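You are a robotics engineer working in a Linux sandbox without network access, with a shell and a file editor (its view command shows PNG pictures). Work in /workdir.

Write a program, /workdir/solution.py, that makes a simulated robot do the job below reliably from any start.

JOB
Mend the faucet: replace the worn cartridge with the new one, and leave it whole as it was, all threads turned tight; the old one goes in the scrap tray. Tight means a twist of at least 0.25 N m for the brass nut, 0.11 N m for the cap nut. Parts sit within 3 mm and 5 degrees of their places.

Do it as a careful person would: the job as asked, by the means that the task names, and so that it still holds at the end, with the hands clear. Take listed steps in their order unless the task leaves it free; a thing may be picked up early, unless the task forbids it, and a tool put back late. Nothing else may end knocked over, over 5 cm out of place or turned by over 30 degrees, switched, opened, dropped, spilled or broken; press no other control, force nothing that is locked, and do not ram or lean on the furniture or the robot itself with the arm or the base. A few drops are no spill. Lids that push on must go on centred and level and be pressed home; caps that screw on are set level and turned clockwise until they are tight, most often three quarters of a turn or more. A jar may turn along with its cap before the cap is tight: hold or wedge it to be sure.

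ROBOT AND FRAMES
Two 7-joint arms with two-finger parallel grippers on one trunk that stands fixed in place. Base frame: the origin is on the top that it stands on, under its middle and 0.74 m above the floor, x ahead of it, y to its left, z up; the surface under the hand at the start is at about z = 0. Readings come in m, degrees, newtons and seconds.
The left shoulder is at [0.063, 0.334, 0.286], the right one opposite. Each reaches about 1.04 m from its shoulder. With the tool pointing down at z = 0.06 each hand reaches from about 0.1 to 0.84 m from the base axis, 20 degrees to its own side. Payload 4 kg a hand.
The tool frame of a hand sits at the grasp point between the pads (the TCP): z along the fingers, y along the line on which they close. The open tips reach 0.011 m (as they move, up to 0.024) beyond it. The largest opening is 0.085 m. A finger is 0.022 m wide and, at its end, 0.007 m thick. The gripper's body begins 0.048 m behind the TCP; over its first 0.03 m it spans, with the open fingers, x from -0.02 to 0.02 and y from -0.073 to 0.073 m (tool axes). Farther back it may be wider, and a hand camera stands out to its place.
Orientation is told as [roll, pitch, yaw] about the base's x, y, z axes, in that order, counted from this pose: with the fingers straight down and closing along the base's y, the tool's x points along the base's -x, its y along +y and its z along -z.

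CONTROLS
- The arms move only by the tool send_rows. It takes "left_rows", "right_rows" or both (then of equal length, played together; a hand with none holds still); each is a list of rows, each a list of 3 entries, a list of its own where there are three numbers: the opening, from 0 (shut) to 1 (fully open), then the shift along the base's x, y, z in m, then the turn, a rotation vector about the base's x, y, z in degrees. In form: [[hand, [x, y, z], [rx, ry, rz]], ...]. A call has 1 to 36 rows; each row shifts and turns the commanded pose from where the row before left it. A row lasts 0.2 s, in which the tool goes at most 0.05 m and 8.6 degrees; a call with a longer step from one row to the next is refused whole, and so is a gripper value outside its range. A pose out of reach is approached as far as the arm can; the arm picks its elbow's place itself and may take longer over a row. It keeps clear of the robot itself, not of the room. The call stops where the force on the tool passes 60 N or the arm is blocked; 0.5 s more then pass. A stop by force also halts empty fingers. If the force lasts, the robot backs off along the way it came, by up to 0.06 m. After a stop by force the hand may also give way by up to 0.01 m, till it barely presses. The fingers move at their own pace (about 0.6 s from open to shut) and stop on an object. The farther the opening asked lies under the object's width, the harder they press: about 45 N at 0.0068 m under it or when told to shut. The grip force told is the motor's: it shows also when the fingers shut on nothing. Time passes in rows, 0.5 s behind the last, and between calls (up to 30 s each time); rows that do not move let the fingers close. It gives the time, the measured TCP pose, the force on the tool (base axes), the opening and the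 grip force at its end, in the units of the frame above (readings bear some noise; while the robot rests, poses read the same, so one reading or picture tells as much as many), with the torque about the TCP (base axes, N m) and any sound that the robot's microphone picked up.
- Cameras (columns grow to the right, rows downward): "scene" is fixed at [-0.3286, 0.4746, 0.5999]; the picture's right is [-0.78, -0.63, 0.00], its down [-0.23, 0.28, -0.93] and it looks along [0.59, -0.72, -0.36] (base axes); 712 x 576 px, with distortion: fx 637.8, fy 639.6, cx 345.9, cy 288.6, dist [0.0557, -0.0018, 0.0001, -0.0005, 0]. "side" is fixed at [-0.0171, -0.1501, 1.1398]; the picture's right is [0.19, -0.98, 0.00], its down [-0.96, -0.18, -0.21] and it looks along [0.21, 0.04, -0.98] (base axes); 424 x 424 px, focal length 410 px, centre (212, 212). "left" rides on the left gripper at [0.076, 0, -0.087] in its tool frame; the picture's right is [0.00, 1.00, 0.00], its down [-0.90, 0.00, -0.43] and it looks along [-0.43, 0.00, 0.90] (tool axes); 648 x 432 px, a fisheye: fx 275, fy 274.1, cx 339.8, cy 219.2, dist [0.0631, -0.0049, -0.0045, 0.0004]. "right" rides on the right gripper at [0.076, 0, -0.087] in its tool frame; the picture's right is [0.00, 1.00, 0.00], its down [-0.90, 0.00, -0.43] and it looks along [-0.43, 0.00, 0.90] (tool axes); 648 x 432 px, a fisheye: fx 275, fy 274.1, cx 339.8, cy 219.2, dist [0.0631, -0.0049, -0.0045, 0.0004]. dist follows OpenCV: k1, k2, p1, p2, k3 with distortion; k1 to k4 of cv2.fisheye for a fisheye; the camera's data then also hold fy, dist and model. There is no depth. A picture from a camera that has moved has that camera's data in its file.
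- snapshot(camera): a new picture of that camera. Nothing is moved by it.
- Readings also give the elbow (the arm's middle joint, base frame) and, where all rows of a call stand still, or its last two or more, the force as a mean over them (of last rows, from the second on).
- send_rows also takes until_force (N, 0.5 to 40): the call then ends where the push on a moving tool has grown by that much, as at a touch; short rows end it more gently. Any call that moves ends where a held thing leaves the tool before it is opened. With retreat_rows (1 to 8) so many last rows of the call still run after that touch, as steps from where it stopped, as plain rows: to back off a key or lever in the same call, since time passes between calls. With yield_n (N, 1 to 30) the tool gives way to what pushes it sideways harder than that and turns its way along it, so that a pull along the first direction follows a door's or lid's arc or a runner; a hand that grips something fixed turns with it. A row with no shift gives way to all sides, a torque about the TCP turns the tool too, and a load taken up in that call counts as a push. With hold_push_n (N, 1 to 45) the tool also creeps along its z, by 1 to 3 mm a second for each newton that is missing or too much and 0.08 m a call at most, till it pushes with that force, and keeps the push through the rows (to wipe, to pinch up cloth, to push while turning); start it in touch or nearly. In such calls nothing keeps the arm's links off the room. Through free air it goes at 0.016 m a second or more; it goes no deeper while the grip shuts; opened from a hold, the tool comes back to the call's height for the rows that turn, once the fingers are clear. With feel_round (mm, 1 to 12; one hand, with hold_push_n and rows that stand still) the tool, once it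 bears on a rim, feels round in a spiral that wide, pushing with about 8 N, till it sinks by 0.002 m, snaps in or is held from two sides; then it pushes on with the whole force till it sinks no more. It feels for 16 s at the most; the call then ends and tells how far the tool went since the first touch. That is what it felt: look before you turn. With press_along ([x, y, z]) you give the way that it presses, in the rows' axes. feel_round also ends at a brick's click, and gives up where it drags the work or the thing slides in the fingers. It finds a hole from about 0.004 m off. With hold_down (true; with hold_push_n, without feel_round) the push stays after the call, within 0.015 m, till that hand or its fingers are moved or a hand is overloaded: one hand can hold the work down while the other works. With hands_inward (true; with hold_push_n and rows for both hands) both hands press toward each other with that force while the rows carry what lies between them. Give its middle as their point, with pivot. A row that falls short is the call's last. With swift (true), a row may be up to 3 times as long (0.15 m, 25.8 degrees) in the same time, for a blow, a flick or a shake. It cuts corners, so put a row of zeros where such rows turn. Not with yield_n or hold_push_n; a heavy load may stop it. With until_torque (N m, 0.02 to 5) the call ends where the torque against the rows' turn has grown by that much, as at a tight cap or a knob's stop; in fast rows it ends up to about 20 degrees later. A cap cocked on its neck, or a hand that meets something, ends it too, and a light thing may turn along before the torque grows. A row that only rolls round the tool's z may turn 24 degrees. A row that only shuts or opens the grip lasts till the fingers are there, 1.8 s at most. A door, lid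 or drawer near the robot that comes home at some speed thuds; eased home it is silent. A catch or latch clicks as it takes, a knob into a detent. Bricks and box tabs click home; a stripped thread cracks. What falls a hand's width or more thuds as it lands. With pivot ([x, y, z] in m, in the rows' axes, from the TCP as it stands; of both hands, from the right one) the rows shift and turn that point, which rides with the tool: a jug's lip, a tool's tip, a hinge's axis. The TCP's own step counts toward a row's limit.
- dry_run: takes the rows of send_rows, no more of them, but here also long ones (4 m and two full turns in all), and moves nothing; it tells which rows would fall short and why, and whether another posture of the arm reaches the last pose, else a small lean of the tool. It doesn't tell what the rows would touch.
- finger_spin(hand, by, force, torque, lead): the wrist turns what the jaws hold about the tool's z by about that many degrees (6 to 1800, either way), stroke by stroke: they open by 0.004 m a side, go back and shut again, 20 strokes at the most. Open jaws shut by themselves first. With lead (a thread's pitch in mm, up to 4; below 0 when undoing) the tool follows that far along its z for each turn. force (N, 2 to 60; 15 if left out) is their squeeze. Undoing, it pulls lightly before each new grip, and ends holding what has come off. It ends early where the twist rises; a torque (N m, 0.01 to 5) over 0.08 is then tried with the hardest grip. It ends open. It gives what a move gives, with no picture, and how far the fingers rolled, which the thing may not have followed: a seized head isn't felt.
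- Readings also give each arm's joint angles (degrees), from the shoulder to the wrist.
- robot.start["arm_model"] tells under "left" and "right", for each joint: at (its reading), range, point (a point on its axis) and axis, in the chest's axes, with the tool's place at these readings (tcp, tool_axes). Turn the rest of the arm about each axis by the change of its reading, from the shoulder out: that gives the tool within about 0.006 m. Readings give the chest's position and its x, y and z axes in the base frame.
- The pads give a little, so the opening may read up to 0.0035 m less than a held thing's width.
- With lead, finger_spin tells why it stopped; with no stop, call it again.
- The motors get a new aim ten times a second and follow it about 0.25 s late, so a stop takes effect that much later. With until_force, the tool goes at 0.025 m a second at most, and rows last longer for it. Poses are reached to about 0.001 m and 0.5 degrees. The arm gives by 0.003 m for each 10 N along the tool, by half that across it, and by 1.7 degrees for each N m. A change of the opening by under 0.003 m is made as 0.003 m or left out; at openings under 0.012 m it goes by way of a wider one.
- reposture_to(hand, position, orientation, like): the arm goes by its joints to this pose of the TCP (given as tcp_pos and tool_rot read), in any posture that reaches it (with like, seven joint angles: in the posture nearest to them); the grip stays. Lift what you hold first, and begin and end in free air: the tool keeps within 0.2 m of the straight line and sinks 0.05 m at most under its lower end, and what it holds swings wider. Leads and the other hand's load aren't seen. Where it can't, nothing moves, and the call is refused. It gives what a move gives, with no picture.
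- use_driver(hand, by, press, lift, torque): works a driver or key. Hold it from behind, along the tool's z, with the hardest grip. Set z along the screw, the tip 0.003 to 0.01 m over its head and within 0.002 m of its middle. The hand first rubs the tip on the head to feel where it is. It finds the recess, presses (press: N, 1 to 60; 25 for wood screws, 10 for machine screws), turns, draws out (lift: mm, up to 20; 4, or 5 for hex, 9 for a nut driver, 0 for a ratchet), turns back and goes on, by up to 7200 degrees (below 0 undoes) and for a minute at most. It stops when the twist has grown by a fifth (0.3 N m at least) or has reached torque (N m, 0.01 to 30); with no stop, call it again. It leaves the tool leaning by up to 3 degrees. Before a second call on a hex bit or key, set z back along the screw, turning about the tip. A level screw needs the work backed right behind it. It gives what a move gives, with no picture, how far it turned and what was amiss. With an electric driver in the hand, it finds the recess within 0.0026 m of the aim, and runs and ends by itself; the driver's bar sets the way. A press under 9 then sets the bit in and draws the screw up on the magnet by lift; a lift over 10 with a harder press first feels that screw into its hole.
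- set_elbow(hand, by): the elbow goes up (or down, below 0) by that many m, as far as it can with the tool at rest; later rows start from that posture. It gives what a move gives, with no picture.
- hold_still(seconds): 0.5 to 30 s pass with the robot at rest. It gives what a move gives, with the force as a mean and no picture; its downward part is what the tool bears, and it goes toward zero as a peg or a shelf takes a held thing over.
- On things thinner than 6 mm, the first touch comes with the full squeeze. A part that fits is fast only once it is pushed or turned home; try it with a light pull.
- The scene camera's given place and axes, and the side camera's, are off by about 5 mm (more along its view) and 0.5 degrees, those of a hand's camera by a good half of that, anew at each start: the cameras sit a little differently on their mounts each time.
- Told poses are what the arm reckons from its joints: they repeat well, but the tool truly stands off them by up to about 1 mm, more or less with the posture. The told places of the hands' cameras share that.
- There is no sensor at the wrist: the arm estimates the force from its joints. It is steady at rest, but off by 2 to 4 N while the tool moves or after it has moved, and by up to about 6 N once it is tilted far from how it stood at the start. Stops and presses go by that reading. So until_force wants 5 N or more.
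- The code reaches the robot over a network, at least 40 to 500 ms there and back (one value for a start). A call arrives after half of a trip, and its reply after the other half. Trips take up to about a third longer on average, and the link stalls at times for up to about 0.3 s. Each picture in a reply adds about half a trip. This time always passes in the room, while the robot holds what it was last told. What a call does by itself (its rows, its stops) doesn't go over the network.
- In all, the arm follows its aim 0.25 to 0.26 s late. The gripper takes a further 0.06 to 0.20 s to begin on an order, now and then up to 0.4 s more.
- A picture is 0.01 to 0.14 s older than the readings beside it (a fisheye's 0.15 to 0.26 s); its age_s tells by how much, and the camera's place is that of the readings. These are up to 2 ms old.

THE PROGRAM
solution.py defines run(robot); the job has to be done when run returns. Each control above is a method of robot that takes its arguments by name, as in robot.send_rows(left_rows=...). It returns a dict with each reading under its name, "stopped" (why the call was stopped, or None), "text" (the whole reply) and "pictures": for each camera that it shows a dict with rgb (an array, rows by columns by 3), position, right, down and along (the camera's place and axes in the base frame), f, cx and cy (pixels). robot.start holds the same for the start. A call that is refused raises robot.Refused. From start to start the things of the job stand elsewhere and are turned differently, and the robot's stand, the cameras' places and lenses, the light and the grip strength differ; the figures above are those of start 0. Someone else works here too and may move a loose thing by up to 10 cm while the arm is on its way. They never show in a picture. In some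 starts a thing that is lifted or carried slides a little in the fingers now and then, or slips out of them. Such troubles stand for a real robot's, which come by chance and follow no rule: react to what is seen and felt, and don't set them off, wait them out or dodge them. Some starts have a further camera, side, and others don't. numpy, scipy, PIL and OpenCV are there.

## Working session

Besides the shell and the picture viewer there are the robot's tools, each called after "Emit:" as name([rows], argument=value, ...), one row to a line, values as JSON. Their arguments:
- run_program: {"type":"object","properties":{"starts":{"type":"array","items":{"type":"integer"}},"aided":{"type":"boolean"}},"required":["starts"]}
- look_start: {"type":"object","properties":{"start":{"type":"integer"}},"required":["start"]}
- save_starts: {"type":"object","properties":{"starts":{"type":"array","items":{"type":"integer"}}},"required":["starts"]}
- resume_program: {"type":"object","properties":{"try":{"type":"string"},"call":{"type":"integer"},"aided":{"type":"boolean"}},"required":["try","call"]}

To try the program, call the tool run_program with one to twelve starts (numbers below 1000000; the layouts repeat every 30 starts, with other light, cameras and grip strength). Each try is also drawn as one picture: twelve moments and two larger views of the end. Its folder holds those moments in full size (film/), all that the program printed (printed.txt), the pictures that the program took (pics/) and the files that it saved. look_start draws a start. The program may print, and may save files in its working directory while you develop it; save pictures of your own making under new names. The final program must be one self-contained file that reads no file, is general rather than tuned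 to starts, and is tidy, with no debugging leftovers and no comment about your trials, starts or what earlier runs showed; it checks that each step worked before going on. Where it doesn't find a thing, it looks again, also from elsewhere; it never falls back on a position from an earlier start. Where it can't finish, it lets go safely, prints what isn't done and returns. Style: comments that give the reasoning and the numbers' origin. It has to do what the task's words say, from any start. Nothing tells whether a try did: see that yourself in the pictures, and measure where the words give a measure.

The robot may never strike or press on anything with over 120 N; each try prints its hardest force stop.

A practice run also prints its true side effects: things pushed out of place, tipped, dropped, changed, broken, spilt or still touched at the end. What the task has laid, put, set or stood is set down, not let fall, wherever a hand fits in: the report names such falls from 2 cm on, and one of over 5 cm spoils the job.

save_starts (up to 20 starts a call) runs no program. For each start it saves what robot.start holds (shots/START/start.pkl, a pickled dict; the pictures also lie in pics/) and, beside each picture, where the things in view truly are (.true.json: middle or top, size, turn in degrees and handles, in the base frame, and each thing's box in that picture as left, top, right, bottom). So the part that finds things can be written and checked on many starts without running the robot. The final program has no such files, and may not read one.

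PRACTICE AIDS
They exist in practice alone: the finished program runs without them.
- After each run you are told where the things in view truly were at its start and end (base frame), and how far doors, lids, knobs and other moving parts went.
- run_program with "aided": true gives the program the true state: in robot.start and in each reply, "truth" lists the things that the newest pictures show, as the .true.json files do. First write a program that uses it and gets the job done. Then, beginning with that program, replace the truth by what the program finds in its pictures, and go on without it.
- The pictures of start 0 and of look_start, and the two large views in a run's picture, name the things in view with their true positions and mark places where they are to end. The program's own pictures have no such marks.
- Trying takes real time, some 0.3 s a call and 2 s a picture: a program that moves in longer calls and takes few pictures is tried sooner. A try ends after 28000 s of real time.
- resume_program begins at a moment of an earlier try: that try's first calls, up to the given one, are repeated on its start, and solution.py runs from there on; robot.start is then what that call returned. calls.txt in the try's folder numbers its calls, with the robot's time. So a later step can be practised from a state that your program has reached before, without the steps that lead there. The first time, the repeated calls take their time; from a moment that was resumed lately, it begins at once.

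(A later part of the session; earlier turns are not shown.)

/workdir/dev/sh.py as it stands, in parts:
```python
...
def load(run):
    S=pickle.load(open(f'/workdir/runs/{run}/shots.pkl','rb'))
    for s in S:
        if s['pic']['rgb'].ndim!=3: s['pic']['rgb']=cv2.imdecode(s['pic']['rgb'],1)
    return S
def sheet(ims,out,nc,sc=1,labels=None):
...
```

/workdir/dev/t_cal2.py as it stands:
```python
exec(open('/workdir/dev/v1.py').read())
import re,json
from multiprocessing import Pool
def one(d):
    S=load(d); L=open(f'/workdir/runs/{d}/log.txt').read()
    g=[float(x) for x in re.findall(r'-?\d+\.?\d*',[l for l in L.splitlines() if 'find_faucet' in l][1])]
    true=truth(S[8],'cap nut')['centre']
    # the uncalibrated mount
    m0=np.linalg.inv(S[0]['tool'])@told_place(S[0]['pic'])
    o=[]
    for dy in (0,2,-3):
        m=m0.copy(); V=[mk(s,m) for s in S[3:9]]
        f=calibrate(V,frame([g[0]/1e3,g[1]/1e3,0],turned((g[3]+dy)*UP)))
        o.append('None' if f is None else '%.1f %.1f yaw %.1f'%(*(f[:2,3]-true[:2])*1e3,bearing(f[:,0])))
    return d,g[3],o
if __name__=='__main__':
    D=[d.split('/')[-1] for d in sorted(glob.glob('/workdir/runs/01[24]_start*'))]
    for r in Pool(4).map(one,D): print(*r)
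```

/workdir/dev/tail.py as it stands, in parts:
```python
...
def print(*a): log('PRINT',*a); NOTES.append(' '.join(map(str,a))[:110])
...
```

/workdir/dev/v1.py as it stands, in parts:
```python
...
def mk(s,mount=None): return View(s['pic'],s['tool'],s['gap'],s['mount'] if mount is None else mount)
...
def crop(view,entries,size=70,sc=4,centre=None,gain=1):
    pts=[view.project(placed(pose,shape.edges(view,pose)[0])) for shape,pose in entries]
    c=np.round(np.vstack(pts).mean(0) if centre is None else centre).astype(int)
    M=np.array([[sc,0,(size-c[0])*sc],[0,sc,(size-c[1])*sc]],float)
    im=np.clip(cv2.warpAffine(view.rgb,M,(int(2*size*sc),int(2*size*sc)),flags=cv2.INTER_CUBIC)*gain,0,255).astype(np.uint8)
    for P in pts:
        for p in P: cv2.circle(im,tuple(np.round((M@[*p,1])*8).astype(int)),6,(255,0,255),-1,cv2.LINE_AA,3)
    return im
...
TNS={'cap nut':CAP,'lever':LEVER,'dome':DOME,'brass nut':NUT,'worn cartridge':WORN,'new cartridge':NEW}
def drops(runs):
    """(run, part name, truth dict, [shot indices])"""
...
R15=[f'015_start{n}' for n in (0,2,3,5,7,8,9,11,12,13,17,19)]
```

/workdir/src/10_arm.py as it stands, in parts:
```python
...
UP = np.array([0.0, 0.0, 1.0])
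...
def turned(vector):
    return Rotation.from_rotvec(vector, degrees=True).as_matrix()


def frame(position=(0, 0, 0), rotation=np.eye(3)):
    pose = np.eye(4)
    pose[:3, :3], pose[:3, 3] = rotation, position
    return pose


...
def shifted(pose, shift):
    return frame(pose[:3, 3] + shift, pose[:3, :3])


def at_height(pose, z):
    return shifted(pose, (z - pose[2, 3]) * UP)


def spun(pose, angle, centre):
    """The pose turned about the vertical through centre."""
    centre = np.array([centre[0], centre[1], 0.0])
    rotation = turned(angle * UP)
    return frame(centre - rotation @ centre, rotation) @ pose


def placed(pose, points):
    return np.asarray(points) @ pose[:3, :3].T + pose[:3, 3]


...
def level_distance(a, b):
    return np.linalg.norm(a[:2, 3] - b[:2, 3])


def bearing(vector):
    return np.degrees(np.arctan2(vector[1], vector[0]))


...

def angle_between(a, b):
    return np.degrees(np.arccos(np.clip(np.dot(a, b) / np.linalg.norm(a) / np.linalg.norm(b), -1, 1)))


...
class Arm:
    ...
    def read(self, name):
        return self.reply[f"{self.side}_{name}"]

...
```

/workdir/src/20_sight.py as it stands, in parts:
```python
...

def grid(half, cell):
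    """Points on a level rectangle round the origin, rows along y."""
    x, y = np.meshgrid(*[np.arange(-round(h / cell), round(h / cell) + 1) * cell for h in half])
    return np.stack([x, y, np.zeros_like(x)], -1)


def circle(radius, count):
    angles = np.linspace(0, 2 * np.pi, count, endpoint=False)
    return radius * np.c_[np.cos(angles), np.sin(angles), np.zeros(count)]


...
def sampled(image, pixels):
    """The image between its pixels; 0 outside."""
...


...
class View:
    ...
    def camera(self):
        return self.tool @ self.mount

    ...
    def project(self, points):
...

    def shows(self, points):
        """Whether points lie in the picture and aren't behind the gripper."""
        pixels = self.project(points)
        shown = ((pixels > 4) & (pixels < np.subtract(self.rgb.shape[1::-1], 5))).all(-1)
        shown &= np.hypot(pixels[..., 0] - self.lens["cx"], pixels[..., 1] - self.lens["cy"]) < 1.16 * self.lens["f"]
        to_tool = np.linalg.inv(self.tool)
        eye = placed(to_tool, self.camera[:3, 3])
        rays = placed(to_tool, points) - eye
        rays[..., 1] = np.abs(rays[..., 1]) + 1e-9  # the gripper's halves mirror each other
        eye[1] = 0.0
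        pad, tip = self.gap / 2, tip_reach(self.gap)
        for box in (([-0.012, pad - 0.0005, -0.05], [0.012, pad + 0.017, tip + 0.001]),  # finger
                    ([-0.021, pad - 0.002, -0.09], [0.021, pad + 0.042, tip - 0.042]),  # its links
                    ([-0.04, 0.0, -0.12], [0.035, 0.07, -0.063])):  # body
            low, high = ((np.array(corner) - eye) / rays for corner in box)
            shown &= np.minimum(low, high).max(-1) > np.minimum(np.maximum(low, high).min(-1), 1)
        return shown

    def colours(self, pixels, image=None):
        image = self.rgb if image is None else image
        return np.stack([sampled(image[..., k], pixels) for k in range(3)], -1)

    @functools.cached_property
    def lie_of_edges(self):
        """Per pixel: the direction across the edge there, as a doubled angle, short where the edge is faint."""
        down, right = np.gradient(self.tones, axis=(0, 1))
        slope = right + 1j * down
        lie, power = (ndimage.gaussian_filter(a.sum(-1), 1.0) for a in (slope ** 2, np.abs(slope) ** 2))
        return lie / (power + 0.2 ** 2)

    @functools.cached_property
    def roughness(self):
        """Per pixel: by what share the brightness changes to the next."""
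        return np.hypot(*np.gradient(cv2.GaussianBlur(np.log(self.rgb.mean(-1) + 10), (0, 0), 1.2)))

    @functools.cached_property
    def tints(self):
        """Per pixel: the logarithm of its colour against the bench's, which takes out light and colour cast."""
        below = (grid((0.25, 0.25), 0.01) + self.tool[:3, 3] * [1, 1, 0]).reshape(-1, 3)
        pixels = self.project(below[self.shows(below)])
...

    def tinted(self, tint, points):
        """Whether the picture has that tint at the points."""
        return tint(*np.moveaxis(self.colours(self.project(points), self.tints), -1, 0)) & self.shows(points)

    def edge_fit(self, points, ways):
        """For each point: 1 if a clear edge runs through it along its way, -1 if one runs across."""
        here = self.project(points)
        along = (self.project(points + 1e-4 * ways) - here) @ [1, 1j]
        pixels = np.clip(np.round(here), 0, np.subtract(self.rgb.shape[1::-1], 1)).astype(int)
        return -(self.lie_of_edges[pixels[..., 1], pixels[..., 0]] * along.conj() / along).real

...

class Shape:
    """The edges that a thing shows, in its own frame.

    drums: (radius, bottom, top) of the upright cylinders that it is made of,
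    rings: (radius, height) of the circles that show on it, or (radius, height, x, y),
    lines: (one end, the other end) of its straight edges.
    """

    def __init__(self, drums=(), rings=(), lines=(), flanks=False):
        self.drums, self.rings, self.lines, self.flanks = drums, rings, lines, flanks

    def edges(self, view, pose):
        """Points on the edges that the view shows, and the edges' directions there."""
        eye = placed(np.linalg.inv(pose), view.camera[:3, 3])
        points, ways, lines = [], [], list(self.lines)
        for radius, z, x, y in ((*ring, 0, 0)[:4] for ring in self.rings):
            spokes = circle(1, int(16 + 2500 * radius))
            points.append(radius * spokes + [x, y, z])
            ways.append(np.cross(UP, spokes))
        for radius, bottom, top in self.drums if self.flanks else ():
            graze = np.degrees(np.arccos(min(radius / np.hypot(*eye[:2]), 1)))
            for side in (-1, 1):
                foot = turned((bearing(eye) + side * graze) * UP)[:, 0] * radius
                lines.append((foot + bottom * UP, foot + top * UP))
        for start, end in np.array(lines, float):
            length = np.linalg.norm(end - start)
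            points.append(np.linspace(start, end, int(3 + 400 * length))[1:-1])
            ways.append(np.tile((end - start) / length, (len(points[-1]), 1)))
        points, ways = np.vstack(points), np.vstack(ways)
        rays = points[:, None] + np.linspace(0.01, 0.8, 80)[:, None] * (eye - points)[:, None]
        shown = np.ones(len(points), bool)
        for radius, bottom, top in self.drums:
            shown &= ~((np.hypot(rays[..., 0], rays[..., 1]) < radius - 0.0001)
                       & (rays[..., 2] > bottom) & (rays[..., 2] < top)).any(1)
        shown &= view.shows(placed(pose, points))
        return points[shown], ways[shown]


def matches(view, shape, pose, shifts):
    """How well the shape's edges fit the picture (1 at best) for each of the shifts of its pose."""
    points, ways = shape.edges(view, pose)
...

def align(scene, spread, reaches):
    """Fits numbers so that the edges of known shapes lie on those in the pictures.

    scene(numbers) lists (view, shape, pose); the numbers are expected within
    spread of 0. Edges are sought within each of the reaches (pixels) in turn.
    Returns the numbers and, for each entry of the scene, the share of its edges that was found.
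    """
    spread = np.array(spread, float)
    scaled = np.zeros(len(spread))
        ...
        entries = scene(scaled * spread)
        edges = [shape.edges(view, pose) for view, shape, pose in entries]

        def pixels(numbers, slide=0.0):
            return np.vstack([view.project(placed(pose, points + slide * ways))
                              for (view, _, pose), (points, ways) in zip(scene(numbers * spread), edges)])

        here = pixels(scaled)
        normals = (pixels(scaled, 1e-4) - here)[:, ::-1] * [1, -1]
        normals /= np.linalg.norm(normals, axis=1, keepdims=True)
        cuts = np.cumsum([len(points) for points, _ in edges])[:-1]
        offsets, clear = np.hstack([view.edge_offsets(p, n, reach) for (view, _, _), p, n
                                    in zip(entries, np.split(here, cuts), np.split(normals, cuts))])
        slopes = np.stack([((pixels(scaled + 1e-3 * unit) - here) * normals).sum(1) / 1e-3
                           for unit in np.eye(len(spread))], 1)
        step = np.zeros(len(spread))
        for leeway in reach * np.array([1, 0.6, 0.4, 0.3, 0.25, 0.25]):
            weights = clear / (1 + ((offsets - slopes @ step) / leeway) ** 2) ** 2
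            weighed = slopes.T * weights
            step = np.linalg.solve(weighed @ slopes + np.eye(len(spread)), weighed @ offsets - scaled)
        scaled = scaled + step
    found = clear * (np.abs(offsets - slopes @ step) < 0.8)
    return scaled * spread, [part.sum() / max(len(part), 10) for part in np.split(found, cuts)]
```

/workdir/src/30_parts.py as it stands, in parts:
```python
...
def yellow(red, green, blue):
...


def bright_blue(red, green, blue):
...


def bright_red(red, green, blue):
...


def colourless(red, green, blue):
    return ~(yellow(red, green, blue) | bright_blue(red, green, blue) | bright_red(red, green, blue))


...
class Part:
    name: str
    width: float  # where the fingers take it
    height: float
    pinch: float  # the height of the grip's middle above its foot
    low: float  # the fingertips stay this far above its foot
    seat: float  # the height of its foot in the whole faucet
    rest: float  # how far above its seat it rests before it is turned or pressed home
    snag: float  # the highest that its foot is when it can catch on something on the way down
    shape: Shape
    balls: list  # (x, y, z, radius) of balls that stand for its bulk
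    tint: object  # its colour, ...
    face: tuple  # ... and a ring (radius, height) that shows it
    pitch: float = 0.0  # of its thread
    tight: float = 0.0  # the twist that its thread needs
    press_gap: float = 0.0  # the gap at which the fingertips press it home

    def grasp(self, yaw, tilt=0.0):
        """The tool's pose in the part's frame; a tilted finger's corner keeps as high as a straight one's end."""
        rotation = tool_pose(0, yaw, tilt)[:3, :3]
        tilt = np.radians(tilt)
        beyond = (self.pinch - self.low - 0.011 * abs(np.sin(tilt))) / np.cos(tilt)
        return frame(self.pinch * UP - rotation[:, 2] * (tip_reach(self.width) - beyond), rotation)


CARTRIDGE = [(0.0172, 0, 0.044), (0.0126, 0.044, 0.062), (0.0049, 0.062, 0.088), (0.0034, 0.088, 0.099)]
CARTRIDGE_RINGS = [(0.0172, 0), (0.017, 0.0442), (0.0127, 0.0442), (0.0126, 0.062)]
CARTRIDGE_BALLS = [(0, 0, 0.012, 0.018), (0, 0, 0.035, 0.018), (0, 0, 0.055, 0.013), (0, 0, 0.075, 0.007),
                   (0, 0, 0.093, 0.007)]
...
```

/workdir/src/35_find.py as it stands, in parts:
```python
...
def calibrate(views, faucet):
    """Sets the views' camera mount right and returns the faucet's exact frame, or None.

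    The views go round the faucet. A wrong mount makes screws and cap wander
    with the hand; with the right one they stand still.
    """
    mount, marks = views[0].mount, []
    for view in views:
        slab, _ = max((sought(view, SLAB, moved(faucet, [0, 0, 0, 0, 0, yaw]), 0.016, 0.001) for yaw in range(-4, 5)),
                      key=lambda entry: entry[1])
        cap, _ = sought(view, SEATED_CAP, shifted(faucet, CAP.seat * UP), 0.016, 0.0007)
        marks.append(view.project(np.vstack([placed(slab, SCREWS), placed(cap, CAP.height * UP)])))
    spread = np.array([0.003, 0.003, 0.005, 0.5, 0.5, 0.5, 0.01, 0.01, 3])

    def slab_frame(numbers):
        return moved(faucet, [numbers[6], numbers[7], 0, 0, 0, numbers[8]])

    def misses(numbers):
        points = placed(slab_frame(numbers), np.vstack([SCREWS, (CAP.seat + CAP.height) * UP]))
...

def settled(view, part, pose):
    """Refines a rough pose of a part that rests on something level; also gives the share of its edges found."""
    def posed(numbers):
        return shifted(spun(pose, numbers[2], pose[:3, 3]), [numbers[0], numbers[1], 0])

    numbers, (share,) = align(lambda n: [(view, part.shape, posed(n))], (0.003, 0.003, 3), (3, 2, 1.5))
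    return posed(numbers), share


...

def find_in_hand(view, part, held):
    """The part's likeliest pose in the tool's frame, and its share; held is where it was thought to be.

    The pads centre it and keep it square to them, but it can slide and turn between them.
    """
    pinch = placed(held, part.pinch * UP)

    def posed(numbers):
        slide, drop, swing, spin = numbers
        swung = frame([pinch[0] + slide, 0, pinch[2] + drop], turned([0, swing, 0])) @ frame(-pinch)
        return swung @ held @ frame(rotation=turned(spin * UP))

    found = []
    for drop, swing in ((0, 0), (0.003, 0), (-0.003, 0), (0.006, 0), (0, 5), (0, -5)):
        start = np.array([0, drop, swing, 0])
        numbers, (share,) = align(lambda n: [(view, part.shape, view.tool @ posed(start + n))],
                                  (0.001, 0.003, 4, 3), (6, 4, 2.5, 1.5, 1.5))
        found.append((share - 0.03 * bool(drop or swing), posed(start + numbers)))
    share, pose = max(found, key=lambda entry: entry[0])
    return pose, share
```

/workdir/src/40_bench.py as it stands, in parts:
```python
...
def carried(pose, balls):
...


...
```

View /workdir/tmp/a.png

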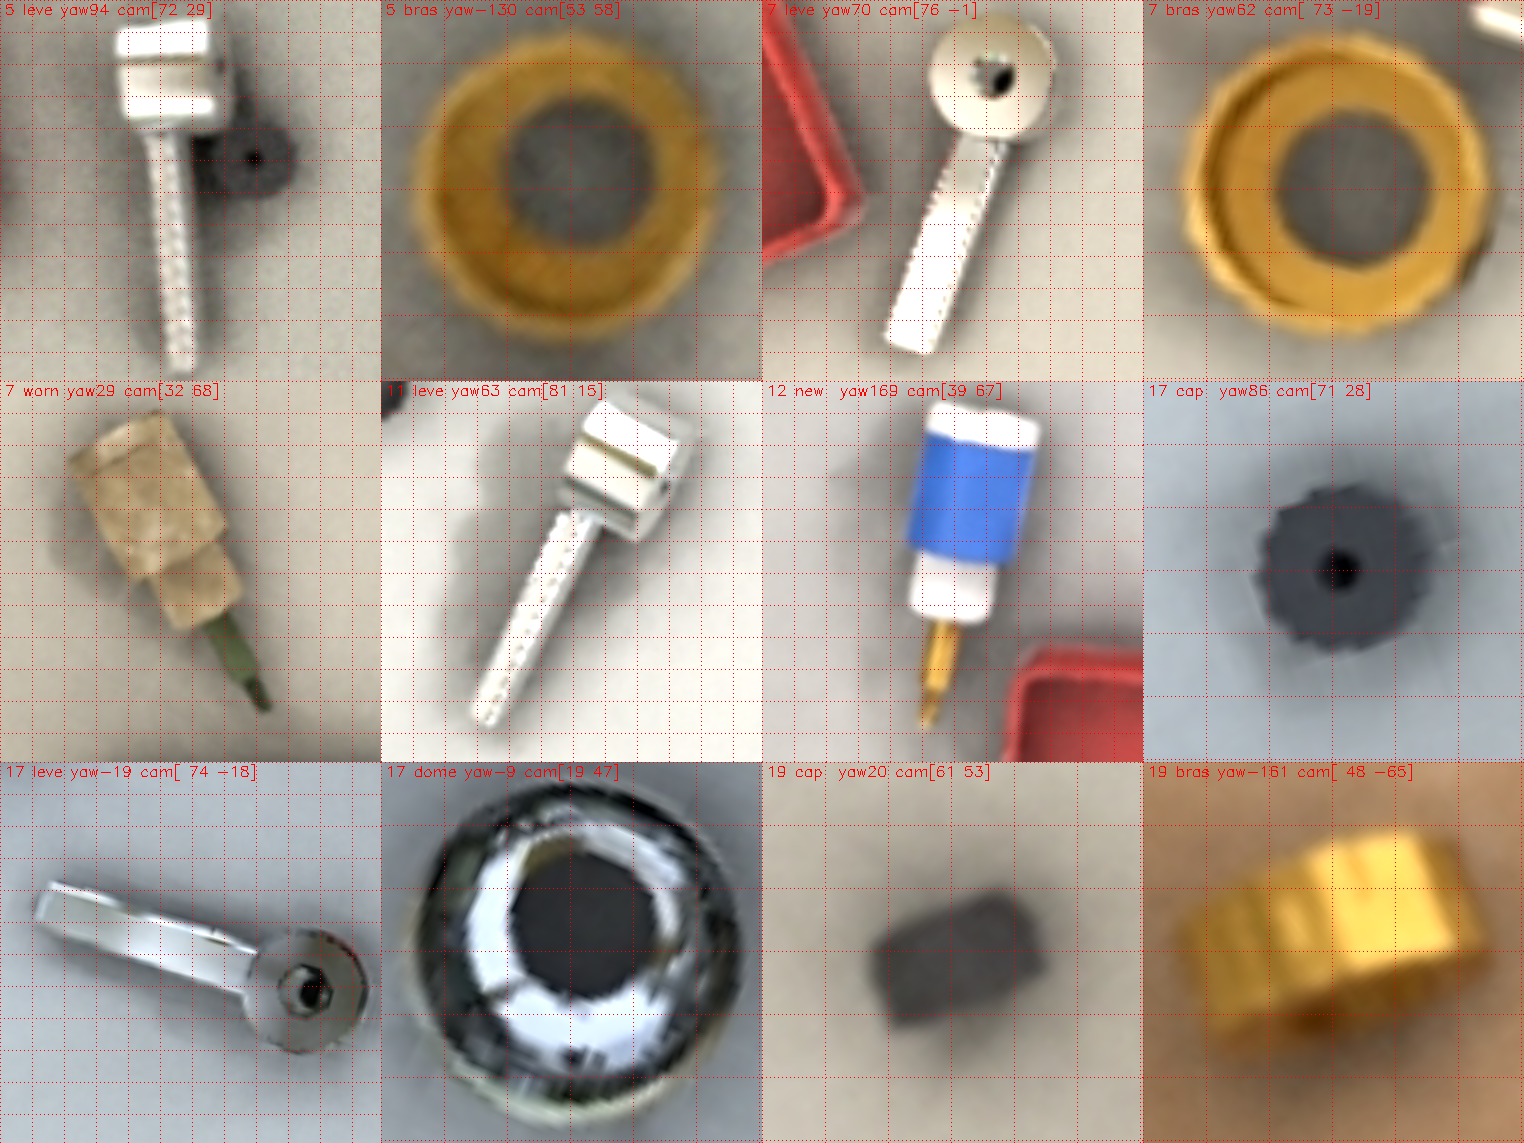

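```bash
cd /workdir; python - <<'E'
import re
s=open('src/20_sight.py').read()
a=s.index("    @functools.cached_property\n    def lie_of_edges"); b=s.index("    @functools.cached_property\n    def roughness")
s=s[:a]+'''    @functools.cached_property
    def edge_ways(self):
        """For each blur and pixel: the direction across the edge there, as a doubled angle, short where it is faint."""
        down, right = np.gradient(self.tones, axis=(0, 1))
        slope = right + 1j * down
        way, power = (slope ** 2).sum(-1), (np.abs(slope) ** 2).sum(-1)
        return {blur: ndimage.gaussian_filter(way, blur) / (ndimage.gaussian_filter(power, blur) + 0.2 ** 2)
                for blur in (FINE, COARSE)}

'''+s[b:]
s=s.replace('''    def edge_fit(self, points, ways):''','''    def edge_fit(self, points, ways, blur):''')
s=s.replace("self.lie_of_edges[pixels","self.edge_ways[blur][pixels")
s=s.replace('''def grid(half, cell):''','''FINE, COARSE = 1.0, 2.0  # blurs in pixels, for searches in steps of about one pixel and of three


def grid(half, cell):''')
a=s.index("class Shape:"); b=s.index("def align(")
s=s[:a]+'''class Shape:
    """The edges that a thing shows, in its own frame.

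    drums: (radius, bottom, top, bore) of the upright tubes that it is made of,
    rings: (radius, height) of the circles that show on it, or (radius, height, x, y),
    flanks: for how many of the drums, from the first, the outline counts too,
    bar: two opposite corners of a bar that stands out along x.
    """

    def __init__(self, drums, rings, flanks=1, bar=None):
        self.drums, self.rings, self.flanks, self.bar = drums, rings, flanks, bar

    def lines(self, eye):
        """The ends of the straight edges, as seen from the eye."""
        lines = []
        for radius, bottom, top, _ in self.drums[:self.flanks]:
            graze = np.degrees(np.arccos(min(radius / np.hypot(*eye[:2]), 1)))
            for side in (-1, 1):
                foot = turned((bearing(eye) + side * graze) * UP)[:, 0] * radius
                lines.append((foot + bottom * UP, foot + top * UP))
        if self.bar:
            (root, end), sides, levels = np.transpose(self.bar)
            lines += [([root, y, z], [end, y, z]) for y in sides for z in levels]
            lines += [([end, sides[0], z], [end, sides[1], z]) for z in levels]
        return np.array(lines, float)

    def edges(self, view, pose):
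        """Points on the edges that the view shows, 2.5 mm apart as it sees them, and the edges' directions there."""
        eye = placed(np.linalg.inv(pose), view.camera[:3, 3])
        points, ways = [], []
        for radius, z, x, y in ((*ring, 0, 0)[:4] for ring in self.rings):
            spokes = circle(1, int(16 + 2500 * radius))
            points.append(radius * spokes + [x, y, z])
            ways.append(np.cross(UP, spokes))
        for start, end in self.lines(eye):
            points.append(np.linspace(start, end, int(2.5 + 400 * np.linalg.norm(np.cross(end - start, unit(eye)))))[1:-1])
            ways.append(np.tile(unit(end - start), (len(points[-1]), 1)))
        points, ways = np.vstack(points), np.vstack(ways)
        rays = points[:, None] + np.geomspace(0.001, 0.2, 60)[:, None] * unit(eye - points)[:, None]
        out, height = np.hypot(rays[..., 0], rays[..., 1]), rays[..., 2]
        inside = ((rays > self.bar[0]) & (rays < self.bar[1])).all(-1) if self.bar else False
        for radius, bottom, top, bore in self.drums:
            inside = inside | (out < radius - 0.0001) & (out >= bore) & (height > bottom) & (height < top)
        shown = ~inside.any(1) & view.shows(placed(pose, points))
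        return points[shown], ways[shown]


def matches(view, shape, pose, shifts, blur=FINE):
    """How well the shape's edges fit the picture (1 at best) for each of the shifts of its pose."""
    points, ways = (a[::1 + len(a) // int(90 / blur)] for a in shape.edges(view, pose))
    fits = view.edge_fit(placed(pose, points) + shifts[:, None], ways @ pose[:3, :3].T, blur)
    return fits.sum(1) / max(len(points), 20)


def sought(view, shape, pose, within):
    """The pose shifted, level, to where the shape's edges fit best, and how well they fit there."""
    shifts = grid((within, within), view.pixel_at(pose[:3, 3])).reshape(-1, 3)
    fits = matches(view, shape, pose, shifts)
    return shifted(pose, shifts[fits.argmax()]), fits.max()


'''+s[b:]
s=s.replace('''    def shows(self, points):''','''    def pixel_at(self, point):
        """How wide a pixel is at a point."""
        return np.linalg.norm(self.camera[:3, 3] - point) / self.lens["f"]

    def shows(self, points):''')
open('src/20_sight.py','w').write(s)

s=open('src/10_arm.py').read()
s=s.replace('''def angle_between(a, b):
    return np.degrees(np.arccos(np.clip(np.dot(a, b) / np.linalg.norm(a) / np.linalg.norm(b), -1, 1)))''','''def unit(vectors):
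    return vectors / np.linalg.norm(vectors, axis=-1, keepdims=True)


def angle_between(a, b):
    return np.degrees(np.arccos(np.clip(unit(a) @ unit(b), -1, 1)))''')
open('src/10_arm.py','w').write(s)
s=open('src/20_sight.py').read()
s=s.replace('''        normals = (pixels(scaled, 1e-4) - here)[:, ::-1] * [1, -1]
        normals /= np.linalg.norm(normals, axis=1, keepdims=True)
''','''        normals = unit((pixels(scaled, 1e-4) - here)[:, ::-1] * [1, -1])
''').replace("1e-3 * unit) - here","1e-3 * one) - here").replace("for unit in np.eye","for one in np.eye")
open('src/20_sight.py','w').write(s)

s=open('src/30_parts.py').read()
s=s.replace('''def colourless(red, green, blue):
    return ~(yellow(red, green, blue) | bright_blue(red, green, blue) | bright_red(red, green, blue))
''','''def drab(red, green, blue):
    return ~(bright_blue(red, green, blue) | bright_red(red, green, blue))


def colourless(red, green, blue):
    return drab(red, green, blue) & ~yellow(red, green, blue)
''')
a=s.index("    tint: object"); b=s.index("    pitch: float")
s=s[:a]+'''    tint: object  # its colour
    lies: list  # the turns from upright with which it can come to rest
'''+s[b:]
a=s.index("\n\nCARTRIDGE = ")
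s=s[:a]+'''
    def resting(self, rotation):
        """Its pose with that turn, on a level top and with the middle of its first drum over the origin."""
        rise, slope = rotation[2, 2], np.hypot(*rotation[2, :2])
        lowest = min(z * rise - radius * slope for radius, z in self.shape.rings)
        return at_height(frame(-rotation @ self.waist, rotation), -lowest)

    @property
    def waist(self):
        return np.mean(self.shape.drums[0][1:3]) * UP


UPRIGHT, ON_SIDE, UPSIDE_DOWN = (turned([0, angle, 0]) for angle in (0, -90, -180))
# A lever is nearly in balance on its hub; it also lies tipped forward, on the end of its handle.
LEVER_LIES = [UPRIGHT, turned([0, 11, 0]), UPSIDE_DOWN] + [turned([0, 7, 0]) @ turned([x, 0, 0]) for x in (-90, 90)]

CARTRIDGE = [(0.0172, 0, 0.044, 0), (0.0126, 0.044, 0.062, 0), (0.0049, 0.062, 0.088, 0), (0.0034, 0.088, 0.099, 0)]
CARTRIDGE_RINGS = [(0.0172, 0), (0.017, 0.0442), (0.0127, 0.0442), (0.0126, 0.062)]
CARTRIDGE_BALLS = [(0, 0, 0.012, 0.018), (0, 0, 0.035, 0.018), (0, 0, 0.055, 0.013), (0, 0, 0.075, 0.007),
                   (0, 0, 0.093, 0.007)]

CAP = Part("cap nut", 0.027, 0.015, pinch=0.008, low=0.002, seat=0.189, rest=0.0045, snag=0.2,
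           shape=Shape([(0.0127, 0, 0.0118, 0), (0.0105, 0, 0.0147, 0)],
                       [(0.0106, 0.0148), (0.0127, 0.0119), (0.0132, 0), (0.0034, 0)]),
           balls=[(0, 0, 0.005, 0.014)], tint=black, lies=[UPRIGHT, ON_SIDE, UPSIDE_DOWN], pitch=0.001, tight=0.11)
LEVER = Part("lever", 0.040, 0.026, pinch=0.013, low=0.003, seat=0.163, rest=0.0015, snag=0.2,
             shape=Shape([(0.0195, 0, 0.026, 0)], [(0.0196, 0.0261), (0.0056, 0.026), (0.02, 0), (0.0083, 0)],
                         bar=([0.021, -0.0076, 0.0155], [0.095, 0.0076, 0.0225])),
             balls=[(0, 0, 0.01, 0.021)] + [(x, 0, 0.017, 0.01) for x in (0.033, 0.051, 0.069, 0.087)],
             tint=colourless, lies=LEVER_LIES, press_gap=0.018)
DOME = Part("dome", 0.055, 0.032, pinch=0.012, low=0.004, seat=0.129, rest=0.0013, snag=0.162,
            shape=Shape([(0.027, 0, 0.018, 0.023), (0.0245, 0.018, 0.026, 0.02), (0.02, 0.026, 0.031, 0.015)],
                        [(0.0274, 0), (0.0133, 0.0322)], flanks=0),
            balls=[(0, 0, 0.008, 0.028)], tint=colourless, lies=[UPRIGHT, UPSIDE_DOWN], press_gap=0.028)
NUT = Part("brass nut", 0.047, 0.018, pinch=0.009, low=0.002, seat=0.130, rest=0.0043, snag=0.162,
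           shape=Shape([(0.0235, 0, 0.0178, 0.0211), (0.0235, 0.015, 0.0178, 0.0132)],
                       [(0.0236, 0.0178), (0.0131, 0.018), (0.0237, 0), (0.021, 0), (0.0131, 0.0149)]),
           balls=[(0, 0, 0.003, 0.024)], tint=yellow, lies=[UPRIGHT, ON_SIDE, UPSIDE_DOWN], pitch=0.0015, tight=0.25)
WORN = Part("worn cartridge", 0.025, 0.1, pinch=0.056, low=0.048, seat=0.098, rest=0.0, snag=0.142,
            shape=Shape(CARTRIDGE, CARTRIDGE_RINGS, flanks=4),
            balls=CARTRIDGE_BALLS, tint=drab, lies=[UPRIGHT, ON_SIDE])
NEW = Part("new cartridge", 0.025, 0.1, pinch=0.056, low=0.048, seat=0.098, rest=0.0, snag=0.142,
           shape=Shape(CARTRIDGE, CARTRIDGE_RINGS + [(0.0171, 0.0068)], flanks=4),
           balls=CARTRIDGE_BALLS, tint=bright_blue, lies=[UPRIGHT, ON_SIDE])

THREAD = 1080  # both nuts have three turns from first bite to seat

# The faucet stands on a slab of 0.22 by 0.14 m with a dark screw in each corner.
SLAB_TOP = 0.03
SCREWS = np.array([[x, y, SLAB_TOP] for x in (-0.055, 0.135) for y in (-0.055, 0.055)])
SLAB = Shape([(0.028, SLAB_TOP, 0.16, 0), (0.021, 0.16, 0.204, 0)], [(0.004, z, x, y) for x, y, z in SCREWS], flanks=0)
# The cap's foot merges with its own image in the chrome, and the cap hides the lever's hole.
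SEATED_CAP = Shape(CAP.shape.drums, CAP.shape.rings[:2], flanks=0)
CAPPED_LEVER = Shape([(0.0135, 0.026, 0.041, 0), *LEVER.shape.drums], [(0.0195, 0.026)], 0, LEVER.shape.bar)

TRAY_HALF, TRAY_RIM, TRAY_FLOOR = (0.065, 0.055), 0.032, 0.004
'''
open('src/30_parts.py','w').write(s)

s=open('src/35_find.py').read()
s=s.replace("[0, 0, 0, 0, 0, yaw]), 0.016, 0.001)","[0, 0, 0, 0, 0, yaw]), 0.016)").replace("CAP.seat * UP), 0.016, 0.0007)","CAP.seat * UP), 0.016)")
a=s.index("def settled("); b=s.index("def find_in_hand")
s=s[:a]+'''def settled(views, part, pose):
    """Refines a rough pose of a part that rests on something level; also gives the share of its edges found."""
    middle = placed(pose, np.mean(part.balls, 0)[:3])

    def posed(numbers):
        return shifted(spun(pose, numbers[2], middle), [numbers[0], numbers[1], 0])

    numbers, shares = align(lambda n: [(view, part.shape, posed(n)) for view in views], (0.003, 0.003, 3), (4, 2.5, 1.5, 1.5))
    return posed(numbers), np.mean(shares)


def turns_of(part, pose, step):
    """The pose turned about the vertical in steps that move no point of the part by more than a length."""
    if part is not LEVER and abs(pose[2, 2]) > 0.99:
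        return [pose]
    balls = carried(pose, part.balls)
    middle = balls.mean(0)[:3]
    extent = max(np.linalg.norm(ball[:2] - middle[:2]) + ball[3] for ball in balls)
    return [spun(pose, angle, middle) for angle in np.arange(0, 360, np.degrees(step / extent))]


def guesses(view, part, lie, points):
    """The three likeliest rough poses of a part that lies in that way on one of the points, which are of one level."""
    centre = points.mean(0)
    pose = part.resting(lie)
    pose = shifted(pose, centre - placed(pose, np.mean(part.balls, 0)[:3]) * [1, 1, 0])
    found = []
    for turn in turns_of(part, pose, 4 * view.pixel_at(centre)):
        bulk = carried(turn, part.balls)[:, :3] + (points - centre)[:, None]
        shifts = (points - centre)[view.is_bare(bulk).mean(1) < 0.3]
        found += zip(matches(view, part.shape, turn, shifts, COARSE), shifts, [turn] * len(shifts))
    best = []
    for _, shift, turn in sorted(found, key=lambda entry: -entry[0])[:2000]:
        pose = shifted(turn, shift)
        if len(best) < 3 and all(level_distance(pose, other) > 0.008 or pose[:3, 2] @ other[:3, 2] < 0 for other in best):
            best.append(pose)
    return best


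def find_loose(views, part, points):
    """Where on the points (of one level) a part may be: poses in any of its lies, with their shares."""
    view = views[0]
    body = points[:, None] + circle(part.width / 3, 8) + 0.015 * UP
    points = points[view.shows(body).all(1) & (view.tinted(part.tint, body) & ~view.is_bare(body)).mean(1).__gt__(0.3)]
    return [settled(views, part, sought(view, part.shape, pose, 0.004)[0])
            for lie in part.lies * bool(len(points)) for pose in guesses(view, part, lie, points)]


def find_near(view, part, place, within):
    """The pose of a part that lies as it did at a place, within that distance of it, and its share."""
    return settled([view], part, sought(view, part.shape, place, within)[0])


def find_on_faucet(view, part, faucet):
    """The likeliest pose of a part on the faucet's axis, home or caught higher up, and its share."""
    home = shifted(faucet, part.seat * UP)
    rises = np.arange(0, part.snag - part.seat, 0.001)[:, None] * UP
    turns = [spun(home, angle, home[:3, 3]) for angle in np.arange(0, 360, 1.5 if part is LEVER else 360)]
    fits = np.array([matches(view, part.shape, turn, rises) for turn in turns])
    turn, rise = np.unravel_index(fits.argmax(), fits.shape)
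    pose, share = settled([view], part, shifted(turns[turn], rises[rise]))
    return pose, share * (level_distance(pose, home) < 0.003)


'''+s[b:]
open('src/35_find.py','w').write(s)
s=open('src/20_sight.py').read()
s=s.replace('''    def tinted(self, tint, points):''','''    def is_bare(self, points):
        return sampled(self.bare, self.project(points)) > 0.5

    def tinted(self, tint, points):''')
open('src/20_sight.py','w').write(s)
E
python dev/t_cal2.py | cut -c1-70 | head -14
cat > dev/t_lie.py <<'E'
exec(open('/workdir/dev/v1.py').read())
from multiprocessing import Pool
D=drops(R15)
def one(d):
    S=load(d); out=[]
    for dd,n,t,ks in D:
        if dd!=d or len(ks)<3 or t['centre'][2]<0: continue
        if len(sys.argv)>1 and n[:3] not in sys.argv[1:]: continue
        part=TNS[n]; c=np.array(t['centre']); lvl=0.004 if abs(c[2]-0.021)<0.0015 else 0
        V=[mk(S[k]) for k in ks[1:]]
        if max(np.linalg.norm(v.tool[:2,3]-c[:2]) for v in V)>0.2: continue
        pts=(grid((0.03,0.03),0.0035)+[c[0]+0.007,c[1]-0.005,lvl]).reshape(-1,3)
        t0=time.time(); F=find_loose(V,part,pts); dt=time.time()-t0
        by={}
        for p,s in F:
            k=int(round(angle_between(p[:3,2],UP))); by.setdefault(k,[]).append((round(s,2),p))
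        if not F: out.append((n,d[9:],t['tilt'],'none',None)); continue
        p,s=max(F,key=lambda e:e[1])
        mid=placed(p,[0.0375*(part is LEVER),0,part.height/2]); err=np.linalg.norm(mid[:2]-c[:2])*1e3
        ok=abs(angle_between(p[:3,2],UP)-t['tilt'])<15
        txt='%s err %.1f '%('ok ' if ok else 'BAD',err)+' '.join('%d:%s'%(k,sorted([float(x[0]) for x in v])[::-1][:2]) for k,v in by.items())+' %.1fs'%dt
        out.append((n,d[9:],t['tilt'],txt,crop(V[0],[(part.shape,p)],size=32 if part in(CAP,NUT,DOME) else 52,sc=3 if part in(CAP,NUT,DOME) else 96/52)))
    return out
if __name__=='__main__':
    R=sorted(sum(Pool(2).map(one,R15),[]),key=lambda r:(r[0],r[2]))
    for r in R: print(r[0][:4],*r[1:4])
    R=[r for r in R if r[4] is not None and r[2]>15]
    sheet([r[4] for r in R],'/workdir/tmp/a.png',8,1,['%s %s'%(r[1],r[2]) for r in R])
E
python dev/t_lie.py
```

```text
012_start30 90.0 ['-0.2 -0.1 yaw 89.4', '-0.2 -0.1 yaw 89.5', '-0.2 -0
012_start31 90.0 ['0.1 0.4 yaw 89.9', '0.1 0.4 yaw 90.0', '0.1 0.4 yaw
012_start34 90.0 ['1.0 -0.1 yaw 89.5', '1.0 -0.1 yaw 89.5', '1.0 -0.1 
012_start38 90.0 ['-0.1 -0.3 yaw 90.0', '-0.1 -0.3 yaw 90.4', '-0.1 -0
012_start39 90.0 ['0.1 -0.2 yaw 89.6', '0.1 -0.2 yaw 89.6', '0.1 -0.2 
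012_start43 90.0 ['0.4 0.2 yaw 89.1', '0.4 0.2 yaw 89.2', '0.4 0.2 yaw
012_start44 90.0 ['-0.0 0.2 yaw 90.1', '-0.0 0.2 yaw 90.1', '-0.0 0.2 
012_start48 90.0 ['0.1 -0.1 yaw 89.9', '0.1 -0.1 yaw 89.9', '0.1 -0.1 
012_start50 90.0 ['0.0 0.3 yaw 89.8', '0.0 0.3 yaw 89.8', '-0.0 0.3 ya
012_start52 90.0 ['-0.3 -0.1 yaw 90.2', '-0.3 -0.1 yaw 90.3', '-0.3 -0
012_start53 90.0 ['-0.2 -0.3 yaw 89.8', '-0.2 -0.3 yaw 89.9', '-0.2 -0
012_start56 90.0 ['0.7 -0.2 yaw 89.4', '0.7 -0.2 yaw 89.4', '0.7 -0.2 
014_start62 90.0 ['-1.5 -0.8 yaw 89.7', '-1.5 -0.8 yaw 89.7', '-1.5 -0
014_start63 90.0 ['0.1 -0.1 yaw 89.6', '0.1 -0.1 yaw 89.7', '0.1 -0.1 
bras 0 0 ok  err 0.3 0:[0.76, 0.76] 90:[0.35, 0.29] 180:[0.57, 0.57] 0.4s
bras 0 0 ok  err 0.1 0:[0.73, 0.73] 90:[0.32, 0.27] 180:[0.57, 0.43] 0.4s
bras 3 0 ok  err 0.7 0:[0.88, 0.87] 90:[0.23, 0.22] 180:[0.58, 0.46] 0.4s
bras 3 0 ok  err 0.1 0:[0.83, 0.83] 90:[0.27, 0.25] 180:[0.58, 0.57] 0.4s
bras 8 0 ok  err 0.6 0:[0.83, 0.83] 90:[0.27, 0.23] 180:[0.56, 0.56] 0.4s
bras 8 0 ok  err 0.8 0:[0.85, 0.85] 90:[0.27, 0.26] 180:[0.57, 0.57] 0.4s
bras 11 0 ok  err 2.3 0:[0.81, 0.8] 90:[0.24, 0.24] 180:[0.53, 0.52] 0.4s
bras 12 0 ok  err 1.9 0:[0.77, 0.77] 90:[0.26, 0.2] 180:[0.54, 0.54] 0.4s
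bras 12 0 ok  err 2.1 0:[0.73, 0.72] 90:[0.28, 0.27] 180:[0.5, 0.48] 0.4s
bras 17 0 ok  err 0.4 0:[0.84, 0.84] 90:[0.2, 0.19] 180:[0.56, 0.55] 0.4s
bras 17 0 ok  err 0.3 0:[0.84, 0.84] 90:[0.22, 0.2] 180:[0.58, 0.58] 0.4s
bras 13 21 BAD err 0.3 0:[0.45] 90:[0.26, 0.22] 180:[0.29] 0.3s
bras 19 90 ok  err 0.7 0:[0.27, 0.26] 90:[0.57, 0.56] 180:[0.25, 0.24] 0.4s
bras 5 180 ok  err 1.3 0:[0.4, 0.32] 90:[0.3, 0.28] 180:[0.76, 0.33] 0.4s
bras 7 180 ok  err 0.8 0:[0.48, 0.44] 90:[0.26, 0.25] 180:[0.73, 0.72] 0.4s
cap  0 0 ok  err 0.2 0:[0.66, 0.64] 90:[0.28, 0.27] 180:[0.66, 0.65] 0.3s
cap  5 0 BAD err 1.8 0:[0.58, 0.57] 90:[0.31, 0.28] 180:[0.67, 0.67] 0.3s
cap  7 0 BAD err 1.3 0:[0.66, 0.66] 90:[0.33, 0.28] 180:[0.71, 0.71] 0.3s
cap  7 0 BAD err 1.1 0:[0.66, 0.65] 90:[0.31, 0.3] 180:[0.69, 0.69] 0.3s
cap  8 0 BAD err 1.8 0:[0.68, 0.67] 90:[0.34, 0.29] 180:[0.68, 0.68] 0.3s
cap  8 0 BAD err 1.5 0:[0.7, 0.69] 90:[0.38, 0.32] 180:[0.71, 0.71] 0.3s
cap  11 0 BAD err 3.6 0:[0.69, 0.69] 90:[0.27, 0.24] 180:[0.7, 0.7] 0.3s
cap  11 0 BAD err 3.2 0:[0.66, 0.65] 90:[0.31, 0.31] 180:[0.67, 0.65] 0.3s
cap  0 90 ok  err 0.6 0:[0.4, 0.38] 90:[0.51, 0.44] 180:[0.41, 0.4] 0.3s
cap  19 90 ok  err 0.1 0:[0.29, 0.28] 90:[0.55, 0.47] 180:[0.36, 0.35] 0.3s
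cap  9 180 ok  err 0.5 0:[0.38, 0.38] 90:[0.34, 0.2] 180:[0.69, 0.69] 0.3s
cap  12 180 BAD err 0.4 0:[0.54, 0.52] 90:[0.28, 0.19] 180:[0.49, 0.48] 0.3s
cap  17 180 ok  err 0.8 0:[0.4, 0.4] 90:[0.39, 0.21] 180:[0.75, 0.25] 0.3s
dome 0 0 ok  err 1.6 0:[0.51, 0.44] 180:[0.37, 0.35] 0.2s
dome 0 0 BAD err 8.0 0:[0.42, 0.42] 180:[0.48, 0.47] 0.2s
dome 5 0 ok  err 1.5 0:[0.44, 0.44] 180:[0.38, 0.32] 0.2s
dome 7 0 ok  err 0.3 0:[0.79, 0.79] 180:[0.44, 0.41] 0.2s
dome 7 0 ok  err 1.1 0:[0.6, 0.6] 180:[0.39, 0.38] 0.2s
dome 8 0 ok  err 0.9 0:[0.73, 0.72] 180:[0.42, 0.42] 0.2s
dome 19 0 ok  err 1.3 0:[0.48, 0.48] 180:[0.36, 0.33] 0.2s
dome 19 0 ok  err 0.2 0:[0.44, 0.44] 180:[0.41, 0.4] 0.2s
dome 11 142 BAD err 1.5 0:[0.45, 0.38] 180:[0.56, 0.38] 0.2s
dome 3 180 ok  err 0.5 0:[0.4, 0.35] 180:[0.68, 0.5] 0.2s
dome 8 180 ok  err 0.3 0:[0.4, 0.39] 180:[0.58, 0.57] 0.2s
dome 12 180 ok  err 1.1 0:[0.38, 0.37] 180:[0.57, 0.56] 0.2s
dome 17 180 ok  err 0.4 0:[0.51, 0.41] 180:[0.68, 0.68] 0.2s
leve 9 0 ok  err 0.5 0:[0.66, 0.66] 11:[0.59, 0.58] 180:[0.51, 0.5] 90:[0.34, 0.31] 1.7s
leve 9 0 ok  err 1.6 0:[0.59, 0.39] 11:[0.55, 0.49] 180:[0.51, 0.39] 90:[0.3, 0.29] 1.9s
leve 0 11 ok  err 1.5 0:[0.65, 0.55] 11:[0.71, 0.69] 180:[0.61, 0.6] 90:[0.42, 0.38] 1.9s
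leve 3 11 ok  err 1.4 0:[0.39, 0.3] 11:[0.63, 0.46] 180:[0.45, 0.39] 90:[0.33, 0.31] 1.8s
leve 3 11 ok  err 1.2 0:[0.73, 0.73] 11:[0.83, 0.83] 180:[0.65, 0.64] 90:[0.46, 0.33] 1.9s
leve 17 11 ok  err 1.8 0:[0.76, 0.76] 11:[0.74, 0.73] 180:[0.72, 0.71] 90:[0.43, 0.4] 1.8s
leve 19 11 ok  err 1.2 0:[0.5, 0.49] 11:[0.57, 0.44] 180:[0.5, 0.32] 90:[0.29, 0.28] 1.7s
leve 5 90 ok  err 0.8 0:[0.34, 0.32] 11:[0.33, 0.32] 180:[0.33, 0.31] 90:[0.46, 0.41] 2.1s
leve 8 90 ok  err 1.2 0:[0.37, 0.35] 11:[0.41, 0.37] 180:[0.43, 0.38] 90:[0.58, 0.48] 1.9s
leve 11 90 ok  err 2.9 0:[0.4, 0.36] 11:[0.33, 0.32] 180:[0.37, 0.36] 90:[0.61, 0.56] 1.9s
leve 7 180 ok  err 1.4 0:[0.57, 0.55] 11:[0.55, 0.45] 180:[0.62, 0.62] 90:[0.33, 0.31] 2.0s
leve 17 180 ok  err 0.5 0:[0.6, 0.6] 11:[0.63, 0.63] 180:[0.7, 0.55] 90:[0.42, 0.41] 2.0s
leve 19 180 ok  err 1.4 0:[0.54, 0.53] 11:[0.56, 0.48] 180:[0.64, 0.61] 90:[0.45, 0.38] 2.1s
new  3 90 ok  err 1.2 0:[0.24, 0.2] 90:[0.6, 0.36] 0.5s
new  5 90 BAD err 19.2 0:[0.25, 0.21] 90:[0.25, 0.23] 0.5s
new  7 90 ok  err 5.9 0:[0.23, 0.22] 90:[0.24, 0.23] 0.4s
new  8 90 ok  err 2.5 0:[0.25, 0.24] 90:[0.44, 0.42] 0.5s
new  11 90 BAD err 8.0 0:[0.26, 0.22] 90:[0.23, 0.22] 0.4s
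new  12 90 ok  err 0.7 0:[0.26, 0.16] 90:[0.59, 0.58] 0.4s
new  13 90 ok  err 0.8 0:[0.19, 0.15] 90:[0.56, 0.42] 0.4s
new  17 90 ok  err 0.8 0:[0.27, 0.23] 90:[0.7, 0.26] 0.5s
worn 19 0 ok  err 0.7 0:[0.65, 0.65] 90:[0.21, 0.19] 0.4s
worn 0 90 ok  err 0.9 0:[0.26, 0.23] 90:[0.56, 0.49] 0.4s
worn 3 90 ok  err 0.8 0:[0.24, 0.24] 90:[0.58, 0.45] 0.5s
worn 5 90 ok  err 0.1 0:[0.29, 0.25] 90:[0.47, 0.45] 0.5s
worn 7 90 ok  err 0.4 0:[0.28, 0.25] 90:[0.54, 0.53] 0.4s
worn 8 90 ok  err 0.7 0:[0.31, 0.29] 90:[0.74, 0.73] 0.5s
worn 12 90 ok  err 1.8 0:[0.24, 0.21] 90:[0.51, 0.5] 0.5s
worn 13 90 ok  err 1.6 0:[0.21, 0.2] 90:[0.53, 0.33] 0.4s
worn 17 90 ok  err 0.3 0:[0.28, 0.27] 90:[0.66, 0.4] 0.4s
worn 19 90 ok  err 0.7 0:[0.23, 0.21] 90:[0.48, 0.47] 0.5s
```

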